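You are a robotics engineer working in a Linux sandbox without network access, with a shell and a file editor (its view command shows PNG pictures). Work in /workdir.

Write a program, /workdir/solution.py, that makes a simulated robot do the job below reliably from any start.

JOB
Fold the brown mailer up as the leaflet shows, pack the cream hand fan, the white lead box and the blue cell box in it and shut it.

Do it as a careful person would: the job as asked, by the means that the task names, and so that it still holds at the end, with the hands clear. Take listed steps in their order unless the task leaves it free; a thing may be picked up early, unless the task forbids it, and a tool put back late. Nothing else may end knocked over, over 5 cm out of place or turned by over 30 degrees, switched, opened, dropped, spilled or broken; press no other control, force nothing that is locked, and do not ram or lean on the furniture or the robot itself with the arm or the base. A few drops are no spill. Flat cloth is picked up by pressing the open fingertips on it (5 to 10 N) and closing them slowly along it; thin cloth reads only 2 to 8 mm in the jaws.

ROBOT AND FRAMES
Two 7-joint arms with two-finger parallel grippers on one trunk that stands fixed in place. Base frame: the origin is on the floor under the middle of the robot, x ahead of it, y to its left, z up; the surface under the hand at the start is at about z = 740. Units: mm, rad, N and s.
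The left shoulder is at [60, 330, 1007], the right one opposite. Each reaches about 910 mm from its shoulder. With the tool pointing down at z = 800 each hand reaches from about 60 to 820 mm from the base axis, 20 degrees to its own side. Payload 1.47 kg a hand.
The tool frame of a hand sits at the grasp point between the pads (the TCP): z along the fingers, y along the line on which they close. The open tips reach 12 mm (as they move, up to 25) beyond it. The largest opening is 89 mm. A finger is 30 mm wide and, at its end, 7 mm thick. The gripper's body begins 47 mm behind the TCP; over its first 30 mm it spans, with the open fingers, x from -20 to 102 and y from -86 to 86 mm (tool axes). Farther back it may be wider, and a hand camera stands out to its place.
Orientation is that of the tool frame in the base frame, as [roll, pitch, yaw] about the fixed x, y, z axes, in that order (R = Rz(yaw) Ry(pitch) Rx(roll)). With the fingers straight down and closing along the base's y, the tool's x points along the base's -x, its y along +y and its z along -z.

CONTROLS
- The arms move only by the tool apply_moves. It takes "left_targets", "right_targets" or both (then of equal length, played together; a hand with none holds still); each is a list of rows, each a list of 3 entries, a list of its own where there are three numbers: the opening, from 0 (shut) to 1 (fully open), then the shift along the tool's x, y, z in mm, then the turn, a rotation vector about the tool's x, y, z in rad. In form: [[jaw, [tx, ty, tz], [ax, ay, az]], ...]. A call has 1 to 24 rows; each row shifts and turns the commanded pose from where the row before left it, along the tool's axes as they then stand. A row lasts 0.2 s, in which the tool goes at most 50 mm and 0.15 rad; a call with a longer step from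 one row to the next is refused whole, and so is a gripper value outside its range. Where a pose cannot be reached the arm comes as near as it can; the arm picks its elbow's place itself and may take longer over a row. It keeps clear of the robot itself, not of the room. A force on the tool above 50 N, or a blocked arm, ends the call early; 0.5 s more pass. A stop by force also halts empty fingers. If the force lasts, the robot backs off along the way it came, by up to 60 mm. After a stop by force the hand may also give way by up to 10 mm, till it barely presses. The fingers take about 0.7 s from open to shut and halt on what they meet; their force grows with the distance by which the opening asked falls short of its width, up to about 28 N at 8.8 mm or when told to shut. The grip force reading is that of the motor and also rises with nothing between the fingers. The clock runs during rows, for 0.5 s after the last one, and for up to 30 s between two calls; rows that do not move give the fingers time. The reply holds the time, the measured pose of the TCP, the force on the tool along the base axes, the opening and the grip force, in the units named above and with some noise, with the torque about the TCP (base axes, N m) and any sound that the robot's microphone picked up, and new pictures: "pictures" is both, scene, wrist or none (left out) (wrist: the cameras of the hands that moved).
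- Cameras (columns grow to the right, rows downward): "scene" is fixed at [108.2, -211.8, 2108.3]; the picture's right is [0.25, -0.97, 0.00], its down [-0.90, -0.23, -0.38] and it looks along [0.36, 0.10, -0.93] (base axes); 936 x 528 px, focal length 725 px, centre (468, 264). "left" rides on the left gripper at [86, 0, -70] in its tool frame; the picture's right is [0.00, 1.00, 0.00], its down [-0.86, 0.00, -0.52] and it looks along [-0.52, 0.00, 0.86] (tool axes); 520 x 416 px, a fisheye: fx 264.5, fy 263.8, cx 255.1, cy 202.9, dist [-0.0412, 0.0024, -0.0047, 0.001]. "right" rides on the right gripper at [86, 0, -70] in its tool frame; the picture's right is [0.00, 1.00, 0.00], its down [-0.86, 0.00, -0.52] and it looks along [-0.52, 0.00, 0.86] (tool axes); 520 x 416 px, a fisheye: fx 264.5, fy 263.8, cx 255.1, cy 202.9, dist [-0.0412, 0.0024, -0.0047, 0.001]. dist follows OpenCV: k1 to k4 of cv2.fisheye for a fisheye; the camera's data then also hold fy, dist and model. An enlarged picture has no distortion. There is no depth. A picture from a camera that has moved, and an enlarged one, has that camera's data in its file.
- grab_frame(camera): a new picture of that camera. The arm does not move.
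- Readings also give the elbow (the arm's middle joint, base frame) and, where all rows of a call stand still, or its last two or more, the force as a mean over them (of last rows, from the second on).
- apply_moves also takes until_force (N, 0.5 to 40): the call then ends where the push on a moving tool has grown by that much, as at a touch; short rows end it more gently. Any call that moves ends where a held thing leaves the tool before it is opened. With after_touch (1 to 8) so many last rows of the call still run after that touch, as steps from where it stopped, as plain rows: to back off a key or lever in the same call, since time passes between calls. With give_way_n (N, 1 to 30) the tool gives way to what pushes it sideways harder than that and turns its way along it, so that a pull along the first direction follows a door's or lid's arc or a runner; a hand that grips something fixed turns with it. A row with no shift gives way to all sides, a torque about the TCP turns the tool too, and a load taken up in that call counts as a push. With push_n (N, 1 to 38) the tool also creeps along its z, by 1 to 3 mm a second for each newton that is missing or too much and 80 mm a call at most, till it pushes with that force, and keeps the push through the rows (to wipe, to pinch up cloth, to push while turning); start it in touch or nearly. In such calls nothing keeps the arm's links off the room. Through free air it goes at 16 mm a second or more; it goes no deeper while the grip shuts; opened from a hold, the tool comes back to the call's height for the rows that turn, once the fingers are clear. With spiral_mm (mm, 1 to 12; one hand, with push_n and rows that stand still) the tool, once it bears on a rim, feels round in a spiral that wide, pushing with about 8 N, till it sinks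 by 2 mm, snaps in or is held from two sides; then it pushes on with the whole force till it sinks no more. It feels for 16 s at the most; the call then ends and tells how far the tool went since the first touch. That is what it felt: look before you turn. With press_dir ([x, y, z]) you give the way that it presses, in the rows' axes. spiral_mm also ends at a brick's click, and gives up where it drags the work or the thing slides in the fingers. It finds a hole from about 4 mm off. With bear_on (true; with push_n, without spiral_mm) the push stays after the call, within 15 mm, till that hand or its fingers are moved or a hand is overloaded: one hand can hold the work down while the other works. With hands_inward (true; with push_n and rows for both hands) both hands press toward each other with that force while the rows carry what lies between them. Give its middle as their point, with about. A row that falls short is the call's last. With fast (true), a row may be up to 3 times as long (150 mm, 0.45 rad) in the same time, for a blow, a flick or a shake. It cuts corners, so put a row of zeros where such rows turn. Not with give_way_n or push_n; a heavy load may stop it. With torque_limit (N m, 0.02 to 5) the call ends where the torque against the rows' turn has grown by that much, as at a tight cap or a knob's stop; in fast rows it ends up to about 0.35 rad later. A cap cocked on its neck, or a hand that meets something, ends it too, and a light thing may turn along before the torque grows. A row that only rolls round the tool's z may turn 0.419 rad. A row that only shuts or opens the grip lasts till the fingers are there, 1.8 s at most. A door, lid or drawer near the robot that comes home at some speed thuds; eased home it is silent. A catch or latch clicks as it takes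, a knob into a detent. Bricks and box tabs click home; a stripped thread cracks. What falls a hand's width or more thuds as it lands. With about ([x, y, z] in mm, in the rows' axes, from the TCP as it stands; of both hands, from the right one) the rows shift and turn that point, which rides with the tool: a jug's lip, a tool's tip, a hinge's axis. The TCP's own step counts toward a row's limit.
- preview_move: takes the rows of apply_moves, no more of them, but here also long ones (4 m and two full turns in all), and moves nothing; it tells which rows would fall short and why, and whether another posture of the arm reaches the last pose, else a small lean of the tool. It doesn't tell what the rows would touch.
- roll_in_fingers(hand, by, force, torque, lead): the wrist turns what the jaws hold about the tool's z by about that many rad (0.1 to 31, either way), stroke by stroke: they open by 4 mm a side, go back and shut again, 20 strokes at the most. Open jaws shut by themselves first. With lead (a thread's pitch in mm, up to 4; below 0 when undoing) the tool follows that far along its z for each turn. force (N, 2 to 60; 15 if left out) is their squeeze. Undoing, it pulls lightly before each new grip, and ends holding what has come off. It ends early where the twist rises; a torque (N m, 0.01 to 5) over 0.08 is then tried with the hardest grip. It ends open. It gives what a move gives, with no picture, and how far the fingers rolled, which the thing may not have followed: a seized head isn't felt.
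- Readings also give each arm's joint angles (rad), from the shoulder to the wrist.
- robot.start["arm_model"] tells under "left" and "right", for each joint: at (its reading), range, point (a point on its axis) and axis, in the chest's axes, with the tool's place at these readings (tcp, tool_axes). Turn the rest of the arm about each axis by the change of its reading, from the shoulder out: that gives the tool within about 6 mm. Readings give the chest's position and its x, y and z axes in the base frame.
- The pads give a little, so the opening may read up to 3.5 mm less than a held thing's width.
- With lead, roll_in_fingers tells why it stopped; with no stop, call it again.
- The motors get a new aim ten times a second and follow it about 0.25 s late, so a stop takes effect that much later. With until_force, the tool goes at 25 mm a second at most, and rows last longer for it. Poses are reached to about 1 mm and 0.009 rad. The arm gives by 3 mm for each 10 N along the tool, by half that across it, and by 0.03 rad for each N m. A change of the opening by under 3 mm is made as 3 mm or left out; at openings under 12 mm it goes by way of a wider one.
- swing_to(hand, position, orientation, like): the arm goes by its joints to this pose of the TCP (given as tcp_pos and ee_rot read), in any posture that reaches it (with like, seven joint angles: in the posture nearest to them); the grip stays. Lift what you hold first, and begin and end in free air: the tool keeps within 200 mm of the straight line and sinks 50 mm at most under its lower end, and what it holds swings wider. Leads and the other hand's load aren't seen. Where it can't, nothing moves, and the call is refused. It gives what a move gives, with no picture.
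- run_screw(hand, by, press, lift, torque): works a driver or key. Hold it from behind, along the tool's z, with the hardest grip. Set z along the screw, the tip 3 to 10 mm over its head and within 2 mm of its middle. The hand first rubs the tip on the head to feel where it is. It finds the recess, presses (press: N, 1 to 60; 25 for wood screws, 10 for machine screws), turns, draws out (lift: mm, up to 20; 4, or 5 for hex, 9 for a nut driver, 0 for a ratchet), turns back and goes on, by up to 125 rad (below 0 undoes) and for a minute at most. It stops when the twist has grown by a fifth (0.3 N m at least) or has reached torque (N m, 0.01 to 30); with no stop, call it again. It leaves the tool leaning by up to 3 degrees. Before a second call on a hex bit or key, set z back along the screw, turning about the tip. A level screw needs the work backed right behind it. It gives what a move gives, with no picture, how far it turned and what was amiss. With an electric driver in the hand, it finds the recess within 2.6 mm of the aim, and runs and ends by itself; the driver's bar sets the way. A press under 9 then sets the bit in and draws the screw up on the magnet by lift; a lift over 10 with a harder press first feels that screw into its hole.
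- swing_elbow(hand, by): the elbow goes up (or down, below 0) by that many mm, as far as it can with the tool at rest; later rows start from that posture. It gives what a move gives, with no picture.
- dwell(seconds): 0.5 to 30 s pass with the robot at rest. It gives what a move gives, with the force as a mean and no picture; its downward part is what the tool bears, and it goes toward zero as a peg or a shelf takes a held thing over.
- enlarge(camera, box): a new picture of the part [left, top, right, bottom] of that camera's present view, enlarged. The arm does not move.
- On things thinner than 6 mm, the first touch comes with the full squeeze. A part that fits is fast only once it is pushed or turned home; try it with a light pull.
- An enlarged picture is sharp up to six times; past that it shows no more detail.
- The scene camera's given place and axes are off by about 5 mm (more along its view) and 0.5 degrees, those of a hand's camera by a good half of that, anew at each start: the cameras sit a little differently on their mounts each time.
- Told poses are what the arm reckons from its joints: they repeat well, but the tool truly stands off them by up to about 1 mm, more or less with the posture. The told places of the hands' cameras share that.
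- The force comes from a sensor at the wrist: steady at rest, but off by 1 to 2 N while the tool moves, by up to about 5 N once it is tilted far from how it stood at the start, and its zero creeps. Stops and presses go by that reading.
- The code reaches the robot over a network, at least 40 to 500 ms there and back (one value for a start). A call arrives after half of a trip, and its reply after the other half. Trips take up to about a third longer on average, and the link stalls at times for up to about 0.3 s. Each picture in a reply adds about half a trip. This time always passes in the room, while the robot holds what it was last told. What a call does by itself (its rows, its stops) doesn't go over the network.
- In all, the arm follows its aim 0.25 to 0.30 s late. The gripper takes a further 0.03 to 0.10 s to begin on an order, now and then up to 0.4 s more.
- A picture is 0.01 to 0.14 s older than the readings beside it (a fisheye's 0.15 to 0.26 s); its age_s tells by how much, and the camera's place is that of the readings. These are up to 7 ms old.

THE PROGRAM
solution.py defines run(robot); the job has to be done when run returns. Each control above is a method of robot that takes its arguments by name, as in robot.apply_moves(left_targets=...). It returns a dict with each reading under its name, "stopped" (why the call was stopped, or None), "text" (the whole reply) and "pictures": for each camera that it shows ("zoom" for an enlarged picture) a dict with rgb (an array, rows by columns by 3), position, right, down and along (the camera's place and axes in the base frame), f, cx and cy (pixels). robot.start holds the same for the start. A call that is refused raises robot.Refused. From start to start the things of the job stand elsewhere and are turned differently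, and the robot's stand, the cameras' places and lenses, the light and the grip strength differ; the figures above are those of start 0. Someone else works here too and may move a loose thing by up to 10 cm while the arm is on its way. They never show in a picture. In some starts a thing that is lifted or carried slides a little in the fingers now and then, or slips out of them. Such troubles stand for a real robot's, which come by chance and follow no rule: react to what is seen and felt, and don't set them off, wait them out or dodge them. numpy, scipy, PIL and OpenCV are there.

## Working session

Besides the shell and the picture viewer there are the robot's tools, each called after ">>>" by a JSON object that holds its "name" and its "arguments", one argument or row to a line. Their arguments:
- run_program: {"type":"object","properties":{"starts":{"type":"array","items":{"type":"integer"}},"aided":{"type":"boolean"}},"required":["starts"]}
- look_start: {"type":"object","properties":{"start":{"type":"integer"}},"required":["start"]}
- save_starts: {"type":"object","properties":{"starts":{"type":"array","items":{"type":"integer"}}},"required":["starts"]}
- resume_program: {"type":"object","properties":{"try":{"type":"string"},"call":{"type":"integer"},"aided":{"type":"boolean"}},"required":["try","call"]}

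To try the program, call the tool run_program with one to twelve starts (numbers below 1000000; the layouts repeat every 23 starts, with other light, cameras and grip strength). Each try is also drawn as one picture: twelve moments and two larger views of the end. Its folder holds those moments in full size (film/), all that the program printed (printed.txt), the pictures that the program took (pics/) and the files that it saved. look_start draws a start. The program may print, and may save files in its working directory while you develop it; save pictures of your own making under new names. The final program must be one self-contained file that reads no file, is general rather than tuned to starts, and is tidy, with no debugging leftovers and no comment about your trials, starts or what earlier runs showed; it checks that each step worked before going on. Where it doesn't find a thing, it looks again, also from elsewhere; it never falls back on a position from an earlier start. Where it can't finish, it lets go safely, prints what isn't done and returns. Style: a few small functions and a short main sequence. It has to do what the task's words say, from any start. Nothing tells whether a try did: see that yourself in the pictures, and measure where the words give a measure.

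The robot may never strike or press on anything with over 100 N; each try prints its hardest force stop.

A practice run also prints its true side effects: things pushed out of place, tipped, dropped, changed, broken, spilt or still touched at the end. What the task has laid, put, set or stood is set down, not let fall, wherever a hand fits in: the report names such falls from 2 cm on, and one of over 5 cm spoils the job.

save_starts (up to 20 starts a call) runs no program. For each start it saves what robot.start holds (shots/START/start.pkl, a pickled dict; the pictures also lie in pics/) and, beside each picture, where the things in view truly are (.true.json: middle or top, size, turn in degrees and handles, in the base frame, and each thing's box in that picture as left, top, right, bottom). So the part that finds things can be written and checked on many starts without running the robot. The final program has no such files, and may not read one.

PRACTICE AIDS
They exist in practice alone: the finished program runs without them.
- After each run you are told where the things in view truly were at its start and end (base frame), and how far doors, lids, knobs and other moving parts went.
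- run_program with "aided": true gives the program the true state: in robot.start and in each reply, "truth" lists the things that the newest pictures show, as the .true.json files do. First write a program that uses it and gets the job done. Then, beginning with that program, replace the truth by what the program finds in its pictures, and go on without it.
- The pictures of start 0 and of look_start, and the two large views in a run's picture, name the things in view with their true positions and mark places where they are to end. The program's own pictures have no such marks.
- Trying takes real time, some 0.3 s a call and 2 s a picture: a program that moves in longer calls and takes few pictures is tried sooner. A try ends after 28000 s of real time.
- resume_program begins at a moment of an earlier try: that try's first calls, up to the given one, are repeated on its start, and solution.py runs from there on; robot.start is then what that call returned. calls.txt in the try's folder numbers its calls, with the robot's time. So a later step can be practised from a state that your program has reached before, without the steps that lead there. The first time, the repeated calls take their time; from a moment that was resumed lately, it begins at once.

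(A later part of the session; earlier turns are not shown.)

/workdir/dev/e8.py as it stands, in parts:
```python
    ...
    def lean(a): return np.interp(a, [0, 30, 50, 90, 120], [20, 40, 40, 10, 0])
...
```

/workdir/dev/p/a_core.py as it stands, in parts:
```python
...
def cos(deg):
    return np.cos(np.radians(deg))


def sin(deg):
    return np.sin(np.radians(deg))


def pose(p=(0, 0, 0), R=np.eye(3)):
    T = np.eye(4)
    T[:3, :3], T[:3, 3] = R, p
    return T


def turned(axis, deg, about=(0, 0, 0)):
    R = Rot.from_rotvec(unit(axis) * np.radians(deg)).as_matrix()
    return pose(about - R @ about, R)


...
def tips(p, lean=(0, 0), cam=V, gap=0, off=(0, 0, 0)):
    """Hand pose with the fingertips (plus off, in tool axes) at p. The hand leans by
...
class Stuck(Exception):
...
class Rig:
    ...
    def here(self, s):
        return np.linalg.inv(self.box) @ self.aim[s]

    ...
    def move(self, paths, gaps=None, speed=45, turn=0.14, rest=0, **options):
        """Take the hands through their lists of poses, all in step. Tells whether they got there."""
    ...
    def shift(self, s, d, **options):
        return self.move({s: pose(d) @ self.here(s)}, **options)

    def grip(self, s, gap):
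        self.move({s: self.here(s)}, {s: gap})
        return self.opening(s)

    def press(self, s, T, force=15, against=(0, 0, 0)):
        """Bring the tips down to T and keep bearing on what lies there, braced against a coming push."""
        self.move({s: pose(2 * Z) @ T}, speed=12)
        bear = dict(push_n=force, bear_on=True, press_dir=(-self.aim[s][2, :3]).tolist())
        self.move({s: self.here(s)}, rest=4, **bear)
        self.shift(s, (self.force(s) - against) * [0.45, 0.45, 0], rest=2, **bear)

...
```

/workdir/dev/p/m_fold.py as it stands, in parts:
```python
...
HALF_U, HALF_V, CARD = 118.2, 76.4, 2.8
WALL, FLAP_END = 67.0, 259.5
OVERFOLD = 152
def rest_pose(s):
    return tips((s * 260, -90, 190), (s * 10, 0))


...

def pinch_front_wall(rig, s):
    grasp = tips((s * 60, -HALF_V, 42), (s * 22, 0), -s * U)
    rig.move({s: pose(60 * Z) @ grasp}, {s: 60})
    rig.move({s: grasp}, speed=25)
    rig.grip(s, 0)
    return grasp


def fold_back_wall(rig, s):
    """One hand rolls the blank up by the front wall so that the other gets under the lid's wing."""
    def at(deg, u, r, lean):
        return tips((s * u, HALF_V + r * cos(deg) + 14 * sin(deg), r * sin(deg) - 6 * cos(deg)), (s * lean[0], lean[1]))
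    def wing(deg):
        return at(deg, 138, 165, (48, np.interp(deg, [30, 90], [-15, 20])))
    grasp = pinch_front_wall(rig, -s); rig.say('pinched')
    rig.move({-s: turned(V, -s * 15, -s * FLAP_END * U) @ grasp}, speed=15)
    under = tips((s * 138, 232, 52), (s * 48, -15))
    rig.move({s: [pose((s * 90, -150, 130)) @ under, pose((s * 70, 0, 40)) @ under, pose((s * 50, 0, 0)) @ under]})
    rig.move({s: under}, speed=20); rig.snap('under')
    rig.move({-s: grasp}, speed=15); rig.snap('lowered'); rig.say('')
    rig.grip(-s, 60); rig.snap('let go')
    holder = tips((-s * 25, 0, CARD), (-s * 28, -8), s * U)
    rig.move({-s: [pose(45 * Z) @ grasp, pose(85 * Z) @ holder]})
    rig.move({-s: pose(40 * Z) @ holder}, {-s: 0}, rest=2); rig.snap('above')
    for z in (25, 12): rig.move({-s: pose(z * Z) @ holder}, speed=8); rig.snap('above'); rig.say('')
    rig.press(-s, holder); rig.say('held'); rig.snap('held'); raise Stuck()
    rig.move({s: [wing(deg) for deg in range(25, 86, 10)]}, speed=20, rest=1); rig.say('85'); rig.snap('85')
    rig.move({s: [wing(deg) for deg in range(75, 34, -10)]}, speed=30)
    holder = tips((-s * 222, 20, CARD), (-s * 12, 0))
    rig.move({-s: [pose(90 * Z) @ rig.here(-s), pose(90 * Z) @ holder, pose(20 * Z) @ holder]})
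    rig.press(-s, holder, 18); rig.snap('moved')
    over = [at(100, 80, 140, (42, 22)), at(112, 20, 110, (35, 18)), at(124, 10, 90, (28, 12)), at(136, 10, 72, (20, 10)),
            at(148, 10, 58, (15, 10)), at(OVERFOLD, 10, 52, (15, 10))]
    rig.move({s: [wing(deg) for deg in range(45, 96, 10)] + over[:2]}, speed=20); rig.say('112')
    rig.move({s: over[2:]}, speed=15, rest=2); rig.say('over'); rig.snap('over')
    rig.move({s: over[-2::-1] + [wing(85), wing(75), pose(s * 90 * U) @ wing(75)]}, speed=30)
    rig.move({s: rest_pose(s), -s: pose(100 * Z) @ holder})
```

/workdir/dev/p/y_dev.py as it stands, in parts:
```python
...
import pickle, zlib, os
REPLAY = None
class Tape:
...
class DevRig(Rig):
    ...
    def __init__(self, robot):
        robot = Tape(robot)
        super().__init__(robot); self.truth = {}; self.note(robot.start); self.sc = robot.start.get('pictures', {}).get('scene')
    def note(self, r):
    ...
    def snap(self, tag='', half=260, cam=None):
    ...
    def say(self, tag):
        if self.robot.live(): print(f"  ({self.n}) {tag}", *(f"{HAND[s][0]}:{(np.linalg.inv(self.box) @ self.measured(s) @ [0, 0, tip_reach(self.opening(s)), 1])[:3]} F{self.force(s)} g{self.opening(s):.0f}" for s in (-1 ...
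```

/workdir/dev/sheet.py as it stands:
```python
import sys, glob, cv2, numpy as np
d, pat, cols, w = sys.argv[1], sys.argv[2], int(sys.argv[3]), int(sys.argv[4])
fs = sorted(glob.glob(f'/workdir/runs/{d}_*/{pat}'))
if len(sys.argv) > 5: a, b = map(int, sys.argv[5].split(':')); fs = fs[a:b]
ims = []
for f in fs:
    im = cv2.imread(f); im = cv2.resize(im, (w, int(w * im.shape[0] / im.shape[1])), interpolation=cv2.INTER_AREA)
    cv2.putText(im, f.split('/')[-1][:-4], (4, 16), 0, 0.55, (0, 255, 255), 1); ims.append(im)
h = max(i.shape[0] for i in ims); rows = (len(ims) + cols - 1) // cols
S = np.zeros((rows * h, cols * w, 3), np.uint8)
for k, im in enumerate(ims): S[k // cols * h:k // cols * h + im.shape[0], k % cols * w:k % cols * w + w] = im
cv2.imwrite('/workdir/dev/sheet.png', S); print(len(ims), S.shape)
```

View /workdir/dev/leaf.png

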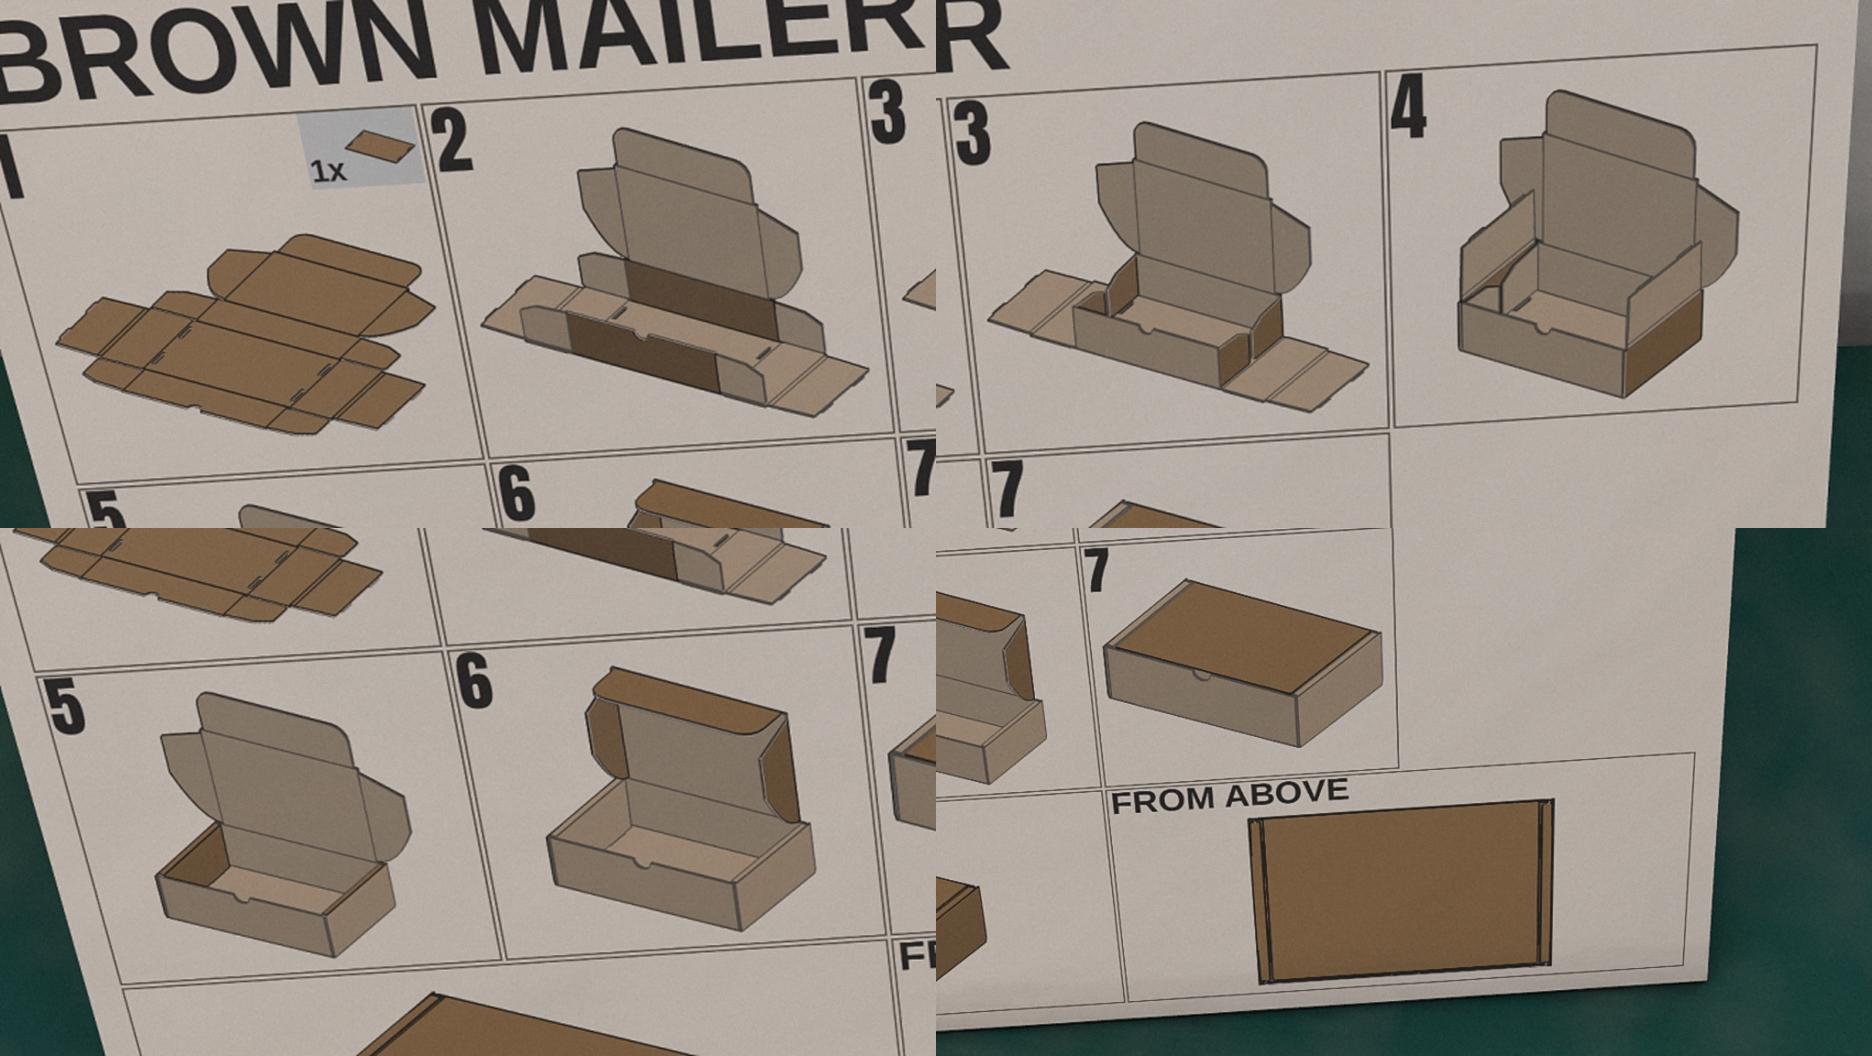

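View /workdir/dev/blank.png

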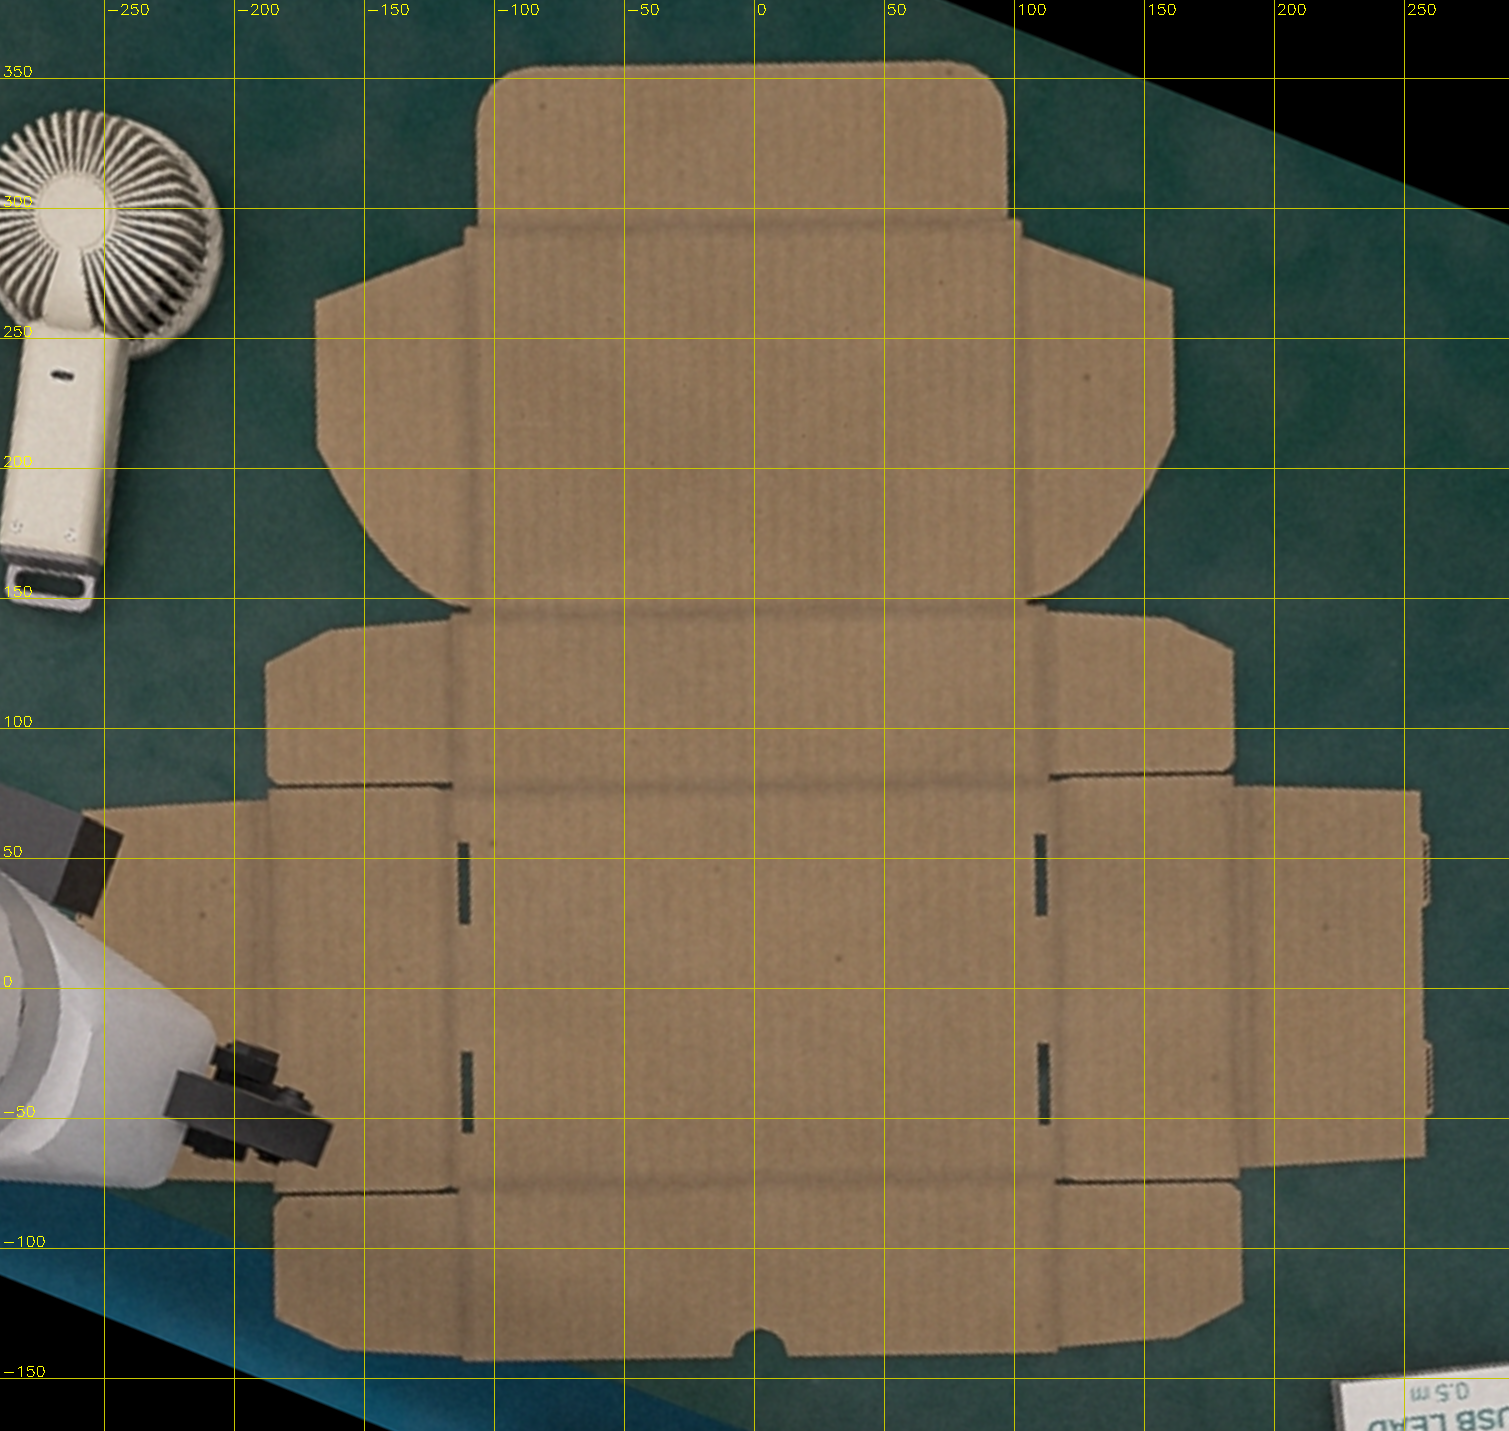

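```bash
cd /workdir; python3 - <<'E'
import re
p='dev/p/m_fold.py'; s=open(p).read()
s=s.replace("""    rig.move({-s: [pose(45 * Z) @ grasp, pose(85 * Z) @ holder]})
    rig.move({-s: pose(40 * Z) @ holder}, {-s: 0}, rest=2); rig.snap('above')
    for z in (25, 12): rig.move({-s: pose(z * Z) @ holder}, speed=8); rig.snap('above'); rig.say('')
    rig.press(-s, holder); rig.say('held'); rig.snap('held'); raise Stuck()
""","""    rig.shift(-s, 80 * Z)
    rig.move({-s: [pose(120 * Z) @ holder, pose(40 * Z) @ holder]}, {-s: 0}); rig.snap('above')
    rig.press(-s, holder); rig.say('held'); rig.snap('held')
""")
open(p,'w').write(s)
p='dev/p/y_dev.py'; s=open(p).read()
s=s.replace("REPLAY = None","REPLAY = ('023_start5', 31)")
open(p,'w').write(s)
E
dev/mk; sed -n 28,36p runs/023_start5/calls.txt | cut -c1-150
```

```text
28 47.4 s apply_moves
29 47.5 s enlarge
30 48.8 s apply_moves
31 48.9 s enlarge
32 50.3 s apply_moves
33 51.5 s apply_moves
34 51.6 s enlarge
35 52.7 s apply_moves
36 52.7 s enlarge
```

>>> {"name": "resume_program", "arguments": {
  "try": "023_start5",
  "call": 31,
  "aided": true
}}

```text
start 5: the program ran to its end; ended at 85 s after 21 calls; force stops 1, the hardest at 50 N; side effects: none; picture: runs/024_start5/film.png
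truly, at the start (base frame, mm): brown mailer middle [514.0, 52.0, 741.0], turned -69.0 degrees; cream hand fan middle [646.0, 377.0, 761.0], turned -78.0 degrees; brown mailer inside top [518.0, 54.0, 743.0], turned -69.0 degrees; white lead box middle [451.0, -251.0, 750.0], turned 117.0 degrees; blue cell box middle [658.0, -346.0, 751.0], turned -169.0 degrees; brown mailer left wall top middle [445.0, 229.0, 741.0], turned to 0.0 degrees (shut 90.0, open 0.0); brown mailer left outer wall middle [458.0, 194.0, 741.0], turned to 0.0 degrees (shut 90.0, open 0.0); brown mailer left inner wall middle [432.0, 263.0, 741.0], turned to 0.0 degrees (shut 90.0, open 0.0); brown mailer left front ear middle [358.0, 152.0, 741.0], turned to -0.0 degrees (shut 90.0, open 0.0); brown mailer right front ear middle [467.0, -127.0, 741.0], turned to -0.0 degrees (shut 90.0, open 0.0); brown mailer left back ear middle [561.0, 232.0, 741.0], turned to 0.0 degrees (shut 90.0, open 0.0); brown mailer right wall top middle [583.0, -125.0, 741.0], turned to 0.0 degrees (shut 90.0, open 0.0); brown mailer right inner wall middle [596.0, -159.0, 741.0], turned to 0.0 degrees (shut 90.0, open 0.0); brown mailer right outer wall middle [569.0, -90.0, 741.0], turned to 0.0 degrees (shut 90.0, open 0.0); brown mailer front wall middle [411.0, 12.0, 741.0], turned to 0.0 degrees (shut 90.0, open 0.0); brown mailer back wall middle [617.0, 92.0, 741.0], turned to -0.0 degrees (shut 90.0, open 0.0)
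truly, at the end (base frame, mm): brown mailer middle [498.0, 30.0, 742.0], turned -75.0 degrees; cream hand fan middle [646.0, 377.0, 761.0], turned -78.0 degrees; brown mailer inside top [502.0, 31.0, 743.0], turned -75.0 degrees; white lead box middle [451.0, -251.0, 750.0], turned 117.0 degrees; blue cell box middle [658.0, -346.0, 751.0], turned -169.0 degrees; brown mailer right wall top middle [547.0, -153.0, 742.0], turned to -0.3 degrees (shut 90.0, open 0.0); brown mailer right inner wall middle [556.0, -189.0, 742.0], turned to 0.3 degrees (shut 90.0, open 0.0); brown mailer right outer wall middle [537.0, -117.0, 742.0], turned to 0.0 degrees (shut 90.0, open 0.0); brown mailer right back ear middle [642.0, -87.0, 742.0], turned to 0.3 degrees (shut 90.0, open 0.0); brown mailer right front ear middle [451.0, -137.0, 772.0], turned to -4.3 degrees (shut 90.0, open 0.0); brown mailer left front ear middle [386.0, 154.0, 776.0], turned to 16.0 degrees (shut 90.0, open 0.0); brown mailer right lid wing middle [746.0, -41.0, 742.0], turned to 1.0 degrees (shut 90.0, open 0.0); brown mailer back wall middle [605.0, 59.0, 741.0], turned to 0.0 degrees (shut 90.0, open 0.0); brown mailer left inner wall middle [440.0, 249.0, 742.0], turned to 0.1 degrees (shut 90.0, open 0.0); brown mailer front wall middle [415.0, 8.0, 774.0], turned to 73.6 degrees (shut 90.0, open 0.0); brown mailer left wall top middle [449.0, 214.0, 742.0], turned to 0.2 degrees (shut 90.0, open 0.0)
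truly, parts that move: brown mailer left wall top turns from 90 (shut) to 0 (open) degrees: 0 at the start, 0 to 0.2 on the way, 0.2 at the end; brown mailer left outer wall turns from 90 (shut) to 0 (open) degrees: 0 at the start, 0 to 0.1 on the way, -0 at the end; brown mailer left inner wall turns from 90 (shut) to 0 (open) degrees: 0 at the start, 0 to 0.2 on the way, 0.1 at the end; brown mailer left front ear turns from 90 (shut) to 0 (open) degrees: -0 at the start, -20.7 to 16.1 on the way, 16 at the end; brown mailer right front ear turns from 90 (shut) to 0 (open) degrees: -0 at the start, -20.7 to -0 on the way, -4.3 at the end; brown mailer left back ear turns from 90 (shut) to 0 (open) degrees: 0 at the start, 0 to 0.1 on the way, 0.1 at the end; brown mailer right wall top turns from 90 (shut) to 0 (open) degrees: 0 at the start, -0.4 to 1.7 on the way, -0.3 at the end; brown mailer right inner wall turns from 90 (shut) to 0 (open) degrees: 0 at the start, 0 to 1.4 on the way, 0.3 at the end
[31] let go t=49 d=(8,-5,24) -2deg t10 bw=2 fw=75 llw=3 l=1 rfe=-5 riw=1 row=2 rwt=1
[34] above t=52 d=(22,-8,1) -5deg t0 fw=74 lfe=16 llw=1 rfe=-4 rwt=1
SHORT 53.5 stopped in row 4 (right hand): the force on the tool passed its limit at 50 N (the readings are from after the stop); the commanded pose is now the measured one
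  (37) held l:[-136.3  230.9   51.8] F[ 0.4 -1.   0.6] g0 r:[26.  -3.2  9.4] F[-0.9 -1.5 12.9] g0
[38] held t=56 d=(21,-6,0) -5deg t0 fw=74 lfe=16 llw=1 rfe=-4 rwt=1
  (39) 85 l:[-137.3  103.4  163.7] F[ 0.3 -1.   0.5] g0 r:[26.  -3.1  9.3] F[ 0.7 -3.2 15.4] g0
[40] 85 t=60 d=(21,-6,0) -5deg t0 fw=74 lfe=16 rfe=-4 rwt=1
[46] moved t=70 d=(22,-5,1) -5deg t0 llw=1 rfe=-4 rlw=1
  (47) 112 l:[-19.4  46.7 103.9] F[-0.2 -0.8  0.3] g0 r:[223.1  19.6   2.5] F[-1.  -1.6 17.2] g0
  (48) over l:[-8.8 35.1 30.4] F[ 0.2 -0.4  0.2] g0 r:[223.1  19.6   2.5] F[-0.8 -1.7 17.4] g0
[49] over t=77 d=(22,-5,1) -5deg t0 fw=74 lfe=16 rfe=-4
[52] back t=84 d=(21,-6,1) -5deg t0 fw=74 lfe=16 rfe=-4 rlw=1
```

```bash
cd /workdir; python3 - <<'E'
p='dev/p/m_fold.py'; s=open(p).read()
i=s.index("def pinch_front_wall")
s=s[:i]+'''def pinch_front_wall(rig, s):
    grasp = tips((s * 60, -HALF_V, 42), (s * 18, 0), -s * U)
    rig.move({s: pose(60 * Z) @ grasp}, {s: 60})
    rig.move({s: grasp}, speed=25)
    rig.grip(s, 0)
    return grasp


def fold_back_wall(rig, s):
    """One hand rolls the blank up by the front wall so that the other gets under the lid's wing."""
    def at(deg, u, r, lean):
        return tips((s * u, HALF_V + r * cos(deg) + 14 * sin(deg), r * sin(deg) - 6 * cos(deg)), (s * lean[0], lean[1]))
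    def wing(deg):
        return at(deg, 135, 160, (np.interp(deg, [30, 75], [68, 50]), np.interp(deg, [30, 75], [-25, 20])))
    grasp = pinch_front_wall(rig, -s); rig.say('pinched')
    under = tips((s * 135, 212, 70), (s * 68, -25))
    rig.move({-s: turned(V, -s * 21, -s * FLAP_END * U) @ grasp, s: pose((s * 110, -150, 130)) @ under}, speed=30)
    rig.move({s: [pose((s * 90, 0, 60)) @ under, pose((s * 55, 0, 0)) @ under]})
    rig.move({s: under}, speed=20); rig.snap('under')
    rig.move({-s: grasp}, speed=15); rig.snap('lowered'); rig.say('')
    rig.grip(-s, 60)
    holder = tips((-s * 25, 0, CARD), (-s * 20, -14), s * U)
    rig.shift(-s, 80 * Z)
    rig.move({-s: [pose(120 * Z) @ holder, pose(50 * Z) @ holder]}, {-s: 0}); rig.snap('above')
    rig.press(-s, holder); rig.say('held'); rig.snap('held')
    rig.move({s: [wing(deg) for deg in range(35, 86, 10)]}, speed=20, rest=1); rig.say('85'); rig.snap('85')
    rig.move({s: [wing(deg) for deg in range(75, 34, -10)]}, speed=30)
    holder = tips((-s * 172, -10, CARD), (-s * 22, 0), -s * U + V)
    rig.move({-s: [pose(100 * Z) @ rig.here(-s), pose(100 * Z) @ holder, pose(20 * Z) @ holder]})
    rig.press(-s, holder, 18, -3 * V); rig.snap('moved')
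    over = [at(78, 60, 150, (42, 28)), at(84, -20, 120, (35, 28)), at(96, -50, 80, (30, 22))]
    over += [at(deg, -50, 54, (25, 16)) for deg in range(104, OVERFOLD + 1, 8)]
    rig.move({s: [wing(deg) for deg in range(45, 76, 10)] + over[:4]}, speed=20); rig.say('104'); rig.snap('104')
    rig.move({s: over[4:7]}, speed=12, rest=2); rig.say('128'); rig.snap('128')
    rig.move({s: over[7:]}, speed=12, rest=2); rig.say('over'); rig.snap('over')
    rig.move({s: over[-2::-1] + [wing(70), pose(s * 90 * U) @ wing(70)]}, speed=30)
    rig.move({s: rest_pose(s), -s: pose(100 * Z) @ holder})
'''
open(p,'w').write(s)
p='dev/p/y_dev.py'; s=open(p).read()
s=s.replace("REPLAY = ('023_start5', 31)","REPLAY = ('023_start5', 20)")
open(p,'w').write(s)
p='dev/p/a_core.py'; s=open(p).read()
s=s.replace("""        self.move({s: pose(2 * Z) @ T}, speed=12)
""","""        self.move({s: pose(8 * Z) @ T}, speed=12)
""")
open(p,'w').write(s)
E
dev/mk; python3 dev/mock.py 0 1 5 8 13 15
cat > dev/rp <<'E'
#!/bin/bash
# rp RUN N : set the replay point (no arguments: none) and build
cd /workdir
if [ -z "$1" ]; then v=None; else v="('$(basename $(ls -d runs/$1* | head -1))', $2)"; fi
sed -i "s/^REPLAY = .*/REPLAY = $v/" dev/p/y_dev.py; dev/mk; grep ^REPLAY solution.py
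E
chmod +x dev/rp
```

```text
0 [495.0, -150.0] -64.0 75s 47 calls {'f:214 l J2': 2, 'f:214 l J1': 20}
1 [350.0, 66.0] -97.0 75s 47 calls {'f:214 r J4': 5}
5 [514.0, 52.0] -69.0 75s 47 calls {}
8 [519.0, -93.0] -119.0 75s 47 calls {}
13 [508.0, -63.0] -86.0 75s 47 calls {}
15 [504.0, 82.0] -60.0 75s 47 calls {'f:214 l J4': 3}
```

>>> {"name": "resume_program", "arguments": {
  "try": "023_start5",
  "call": 20,
  "aided": true
}}

```text
start 5: the program ran to its end; ended at 88 s after 34 calls; force stops 1, the hardest at 61 N; side effects: none; picture: runs/025_start5/film.png
truly, at the start (base frame, mm): brown mailer middle [514.0, 52.0, 741.0], turned -69.0 degrees; cream hand fan middle [646.0, 377.0, 761.0], turned -78.0 degrees; brown mailer inside top [518.0, 54.0, 743.0], turned -69.0 degrees; white lead box middle [451.0, -251.0, 750.0], turned 117.0 degrees; blue cell box middle [658.0, -346.0, 751.0], turned -169.0 degrees; brown mailer left wall top middle [445.0, 229.0, 741.0], turned to 0.0 degrees (shut 90.0, open 0.0); brown mailer left outer wall middle [458.0, 194.0, 741.0], turned to 0.0 degrees (shut 90.0, open 0.0); brown mailer left inner wall middle [432.0, 263.0, 741.0], turned to 0.0 degrees (shut 90.0, open 0.0); brown mailer left front ear middle [358.0, 152.0, 741.0], turned to -0.0 degrees (shut 90.0, open 0.0); brown mailer right front ear middle [467.0, -127.0, 741.0], turned to -0.0 degrees (shut 90.0, open 0.0); brown mailer left back ear middle [561.0, 232.0, 741.0], turned to 0.0 degrees (shut 90.0, open 0.0); brown mailer right wall top middle [583.0, -125.0, 741.0], turned to 0.0 degrees (shut 90.0, open 0.0); brown mailer right inner wall middle [596.0, -159.0, 741.0], turned to 0.0 degrees (shut 90.0, open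 0.0); brown mailer right outer wall middle [569.0, -90.0, 741.0], turned to 0.0 degrees (shut 90.0, open 0.0); brown mailer front wall middle [411.0, 12.0, 741.0], turned to 0.0 degrees (shut 90.0, open 0.0); brown mailer back wall middle [617.0, 92.0, 741.0], turned to -0.0 degrees (shut 90.0, open 0.0)
truly, at the end (base frame, mm): brown mailer middle [481.0, -29.0, 742.0], turned -61.0 degrees; cream hand fan middle [646.0, 377.0, 761.0], turned -78.0 degrees; brown mailer inside top [485.0, -27.0, 743.0], turned -61.0 degrees; white lead box middle [451.0, -251.0, 750.0], turned 117.0 degrees; blue cell box middle [658.0, -346.0, 751.0], turned -169.0 degrees; brown mailer right outer wall middle [556.0, -162.0, 741.0], turned to -0.0 degrees (shut 90.0, open 0.0); brown mailer right back ear middle [640.0, -112.0, 766.0], turned to -1.2 degrees (shut 90.0, open 0.0); brown mailer right front ear middle [476.0, -203.0, 772.0], turned to -4.0 degrees (shut 90.0, open 0.0); brown mailer right wall top middle [574.0, -194.0, 742.0], turned to 0.6 degrees (shut 90.0, open 0.0); brown mailer right inner wall middle [592.0, -226.0, 742.0], turned to 0.1 degrees (shut 90.0, open 0.0); brown mailer right lid wing middle [706.0, -52.0, 837.0], turned to -23.6 degrees (shut 90.0, open 0.0); brown mailer back wall middle [567.0, 19.0, 768.0], turned to 50.4 degrees (shut 90.0, open 0.0); brown mailer front wall middle [405.0, -72.0, 774.0], turned to 71.3 degrees (shut 90.0, open 0.0); brown mailer lid middle [635.0, 57.0, 843.0], turned to -9.1 degrees (shut 90.0, open 0.0); brown mailer left inner wall middle [370.0, 169.0, 742.0], turned to -0.0 degrees (shut 90.0, open 0.0); brown mailer left wall top middle [388.0, 137.0, 742.0], turned to -0.0 degrees (shut 90.0, open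 0.0)
truly, parts that move: brown mailer left wall top turns from 90 (shut) to 0 (open) degrees: 0 at the start, 0 to 0 on the way, -0 at the end; brown mailer left outer wall turns from 90 (shut) to 0 (open) degrees: 0 at the start, -0.2 to 0.6 on the way, 0 at the end; brown mailer left inner wall turns from 90 (shut) to 0 (open) degrees: 0 at the start, 0 to 0 on the way, -0 at the end; brown mailer left front ear turns from 90 (shut) to 0 (open) degrees: -0 at the start, -20.7 to -0 on the way, -5.8 at the end; brown mailer right front ear turns from 90 (shut) to 0 (open) degrees: -0 at the start, -20.7 to -0 on the way, -4 at the end; brown mailer left back ear turns from 90 (shut) to 0 (open) degrees: 0 at the start, 0 to 0 on the way, 0 at the end; brown mailer right wall top turns from 90 (shut) to 0 (open) degrees: 0 at the start, 0 to 2.2 on the way, 0.6 at the end; brown mailer right inner wall turns from 90 (shut) to 0 (open) degrees: 0 at the start, 0 to 1.9 on the way, 0.1 at the end
[20] front t=34 d=(-0,2,0) -1deg t0 fw=74 lfe=-6 rfe=-6
  (23) pinched l:[ -94.5 -124.3   98.2] F[ 0.2  0.  -0.1] g0 r:[ 60.8 -81.6  30.4] F[-0.3  0.2  0.6] g3
[27] under t=48 d=(19,-5,85) 0deg t22 fw=84 rfe=-6 riw=2 row=5 rwt=2
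[29] lowered t=49 d=(0,-8,23) -1deg t16 bw=2 fw=107 llw=5 rfe=-6 riw=1 row=1 rwt=1
  (29)  l:[-134.8  211.5   69.6] F[-0.6 -1.3  0. ] g0 r:[ 61.2 -81.   30.8] F[-0.1  0.   2.5] g3
[33] above t=53 d=(3,-11,30) 0deg t12 bw=2 fw=73 llw=3 l=1 rfe=-4 row=2 rwt=1
  (36) held l:[-134.5  211.7   69.4] F[-0.8 -0.9 -1.6] g0 r:[26.6 -0.8  7.4] F[ 0.2  1.  15. ] g0
[37] held t=58 d=(4,-5,0) -2deg t0 bw=22 fw=73 llw=25 low=1 l=8 rfe=-4 row=1 rwt=1
  (38) 85 l:[-135.6  104.3  158.5] F[-1.6  0.8 -0.2] g0 r:[26.9 -0.7  7.4] F[ 0.2  1.1 14.7] g0
[39] 85 t=61 d=(4,-5,0) -2deg t0 bw=74 fw=73 llw=29 l=9 rfe=-4 rwt=1
[45] moved t=72 d=(5,-6,1) -2deg t0 bw=35 fw=73 llw=15 l=1 rfe=-4 riw=1 rwt=1
SHORT 77.0 stopped in row 22 (left hand): the force on the tool passed its limit at 61 N (the readings are from after the stop); the commanded pose is now the measured one
  (46) 104 l:[37.4 99.6 92.7] F[ 1.5 -0.8  0.6] g0 r:[190.2 -13.8   7.5] F[ 1.5 -1.5  5.6] g0
[47] 104 t=77 d=(69,29,1) -17deg t0 bw=112 llw=14 l=-9 rbe=-1 rfe=-4 rlw=-27 rwt=1
  (48) 128 l:[45.3 60.  46.5] F[-0.4  1.5  3.4] g0 r:[189.9 -14.5   6.8] F[ 0.6 -0.9  4.8] g0
[49] 128 t=80 d=(66,-9,0) -2deg t0 bw=117 llw=14 l=-12 rbe=-1 rfe=-4 rlw=-29 rwt=1
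  (50) over l:[46.4 40.5 30.6] F[-0.9  1.6  2.8] g0 r:[189.7 -14.4   6.8] F[ 0.8 -0.1  4.4] g0
[51] over t=81 d=(70,-37,0) 8deg t0 bw=109 fw=71 llw=14 l=-10 rbe=-1 rfe=-4 rlw=-24 rwt=1
[54] back t=88 d=(71,-42,1) 9deg t0 bw=50 fw=71 l=-9 rbe=-1 rfe=-4 rlw=-24 rwt=1
```

View /workdir/runs/025_start5/film.png

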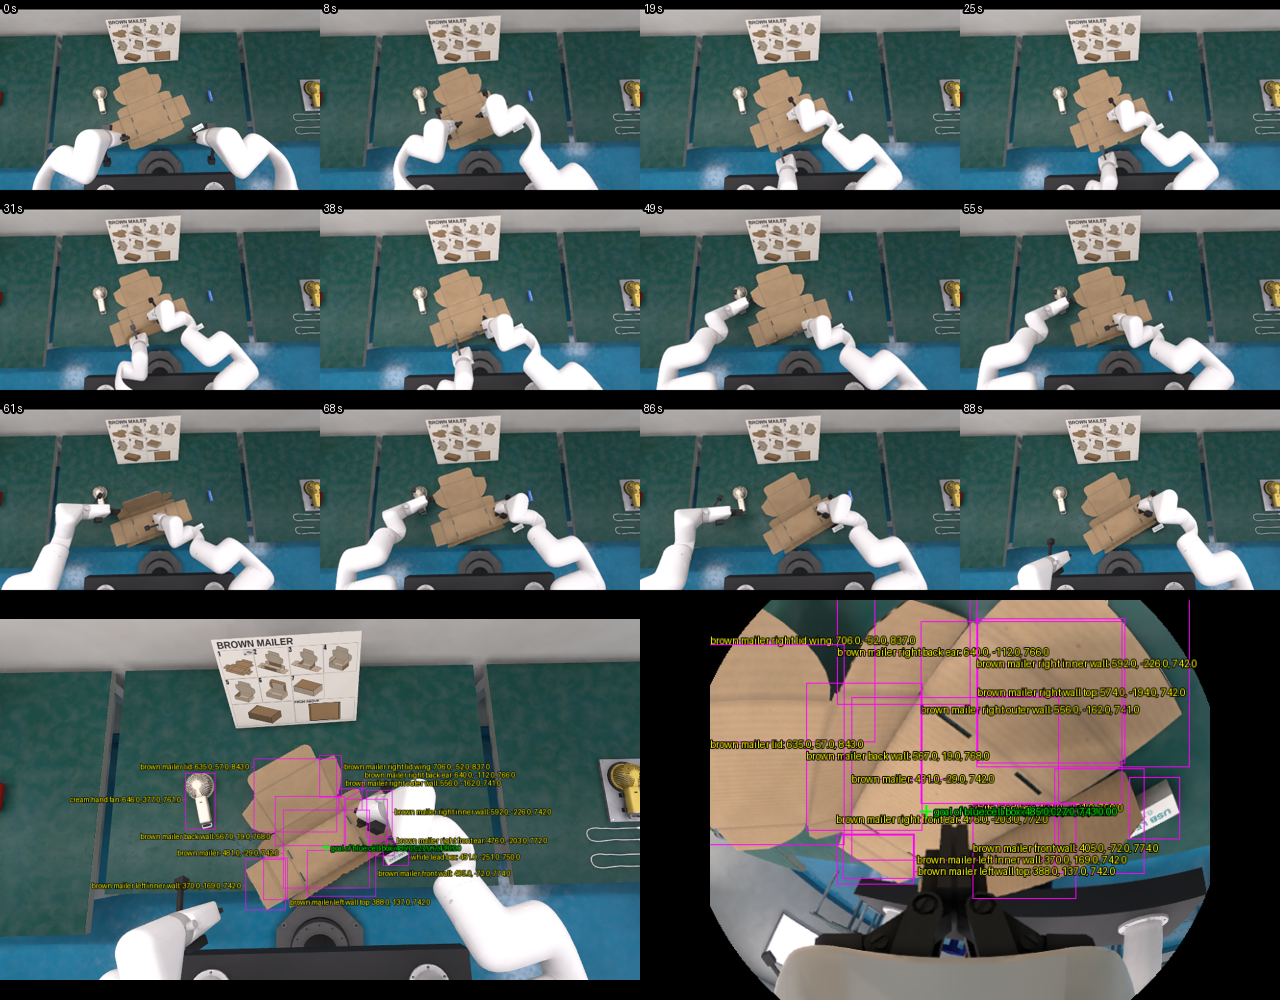

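```bash
cd /workdir; python3 dev/sheet.py 025 'pics/*zoom*.png' 4 480
```

```text
11 (810, 1920, 3)
```

View /workdir/dev/sheet.png

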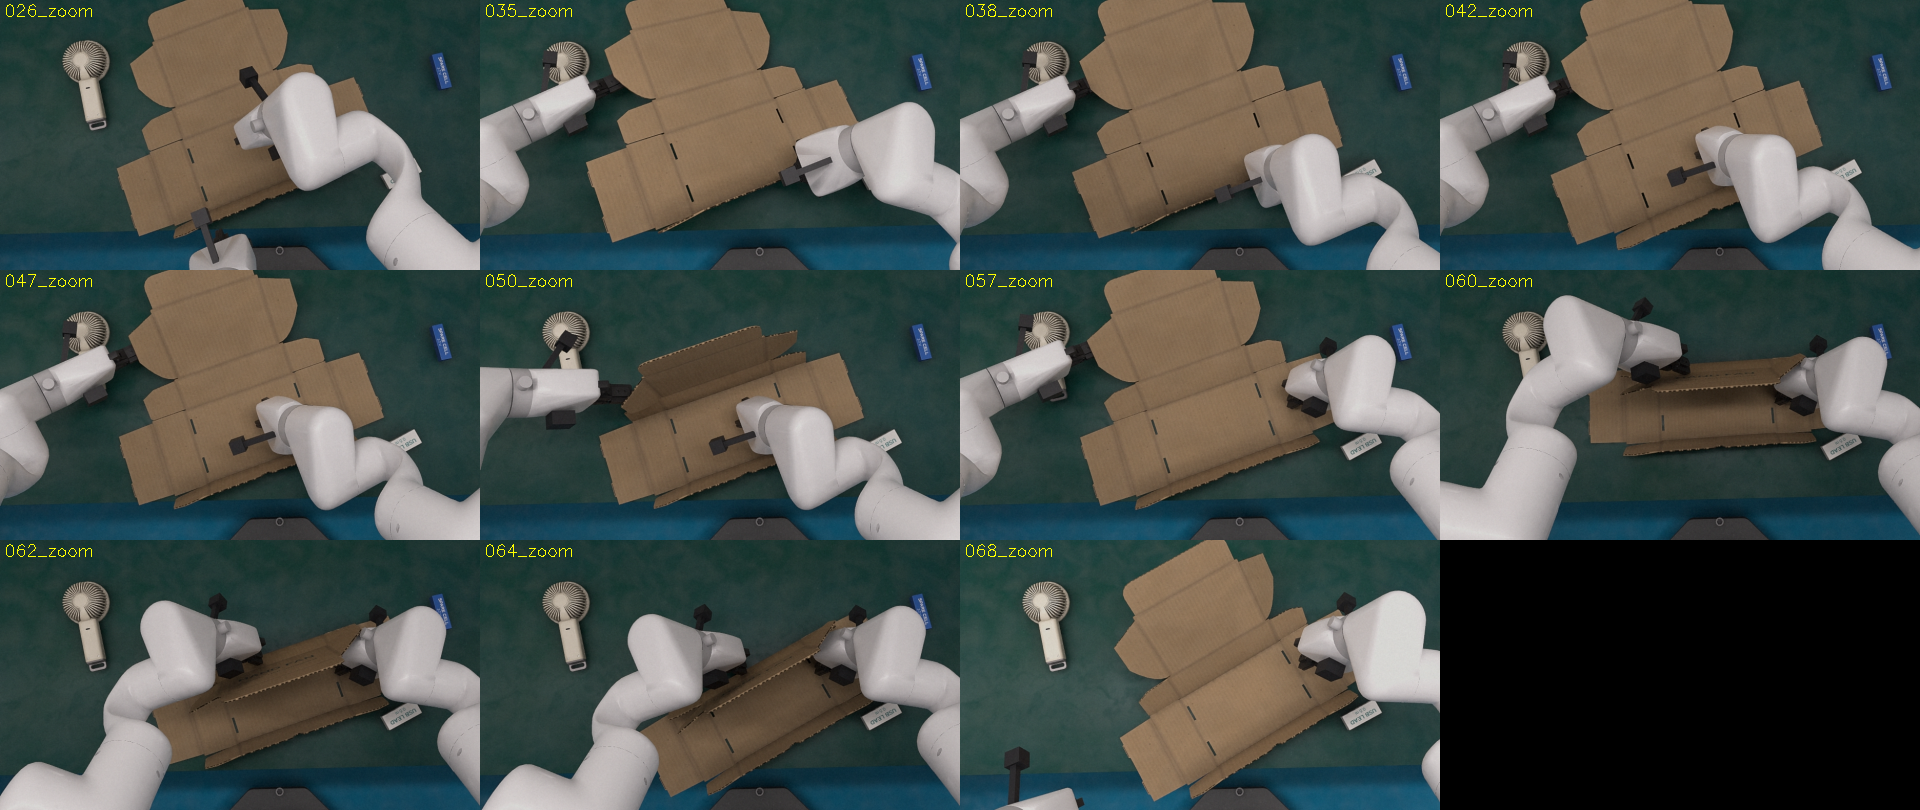

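```bash
cd /workdir; cat > dev/tape.py <<'E'
import pickle, zlib, glob, numpy as np
from scipy.spatial.transform import Rotation as Rot
np.set_printoptions(precision=1, suppress=True, linewidth=200)
def load(run):
    f = sorted(glob.glob(f'/workdir/runs/{run}*/tape.pkl'))[0]
    return pickle.load(open(f, 'rb'))
def get(t, n): return pickle.loads(zlib.decompress(t[n][1]))
def hand(t, n, h):
    while h + '_tcp_pos' not in get(t, n): n -= 1
    r = get(t, n); T = np.eye(4); T[:3, :3] = Rot.from_euler('xyz', r[h + '_ee_rot']).as_matrix(); T[:3, 3] = r[h + '_tcp_pos']
    return T, r[h + '_finger_gap'], r[h + '_joint angles']
def proj(c, P):
    d = np.asarray(P, float) - c['position']; x, y, z = d @ c['right'], d @ c['down'], d @ c['along']
    if 'dist' in c and c.get('model') == 'fisheye':
        r = np.hypot(x, y) + 1e-9; th = np.arctan2(r, z); k = c['dist']
        m = th * (1 + k[0] * th**2 + k[1] * th**4 + k[2] * th**6 + k[3] * th**8) / r
        return np.stack([c['cx'] + c['f'] * m * x, c['cy'] + c['fy'] * m * y], -1)
    return np.stack([c['cx'] + c['f'] * x / z, c['cy'] + c['f'] * y / z], -1)
E
cat > dev/handview.py <<'E'
import sys, cv2; sys.path.insert(0, '/workdir/dev')
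from tape import *
t = load('025'); out = []
for n, h in ((39, 'left'), (27, 'left'), (47, 'left'), (39, 'right'), (45, 'right'), (51, 'right')):
    c = get(t, n)['pictures']['zoom']; T, gap, q = hand(t, n, h)
    K = 3; mid = proj(c, (T @ [10, 0, -90, 1])[:3]); x0, y0 = (mid - [105, 90] * np.array(1.35)).astype(int)
    im = cv2.warpAffine(np.array(c['rgb'])[..., ::-1], np.array([[1, 0, -x0], [0, 1, -y0.astype(float)]]) * 2.2, (624, 530), flags=cv2.INTER_CUBIC)
    im = np.clip(255 * (im / 255.) ** 0.6, 0, 255).astype(np.uint8)
    P = lambda p: tuple(((proj(c, (T @ [*p, 1])[:3]) - [x0, y0]) * 2.2).astype(int).tolist())
    for z in range(25, -226, -50):
        cv2.line(im, P((-80, 0, z)), P((100, 0, z)), (0, 0, 255), 1); cv2.putText(im, str(z), P((-95, 0, z)), 0, 0.4, (0, 255, 255), 1)
        cv2.line(im, P((0, -60, z)), P((0, 60, z)), (0, 255, 0), 1)
        for x in (-60, -40, -20, 20, 40, 60): cv2.circle(im, P((x, 0, z)), 2, (0, 255, 255), -1)
    out.append(im)
cv2.imwrite('/workdir/dev/sheet.png', np.vstack([np.hstack(out[:3]), np.hstack(out[3:])]))
E
python3 dev/handview.py
```

```text
(no output)
```

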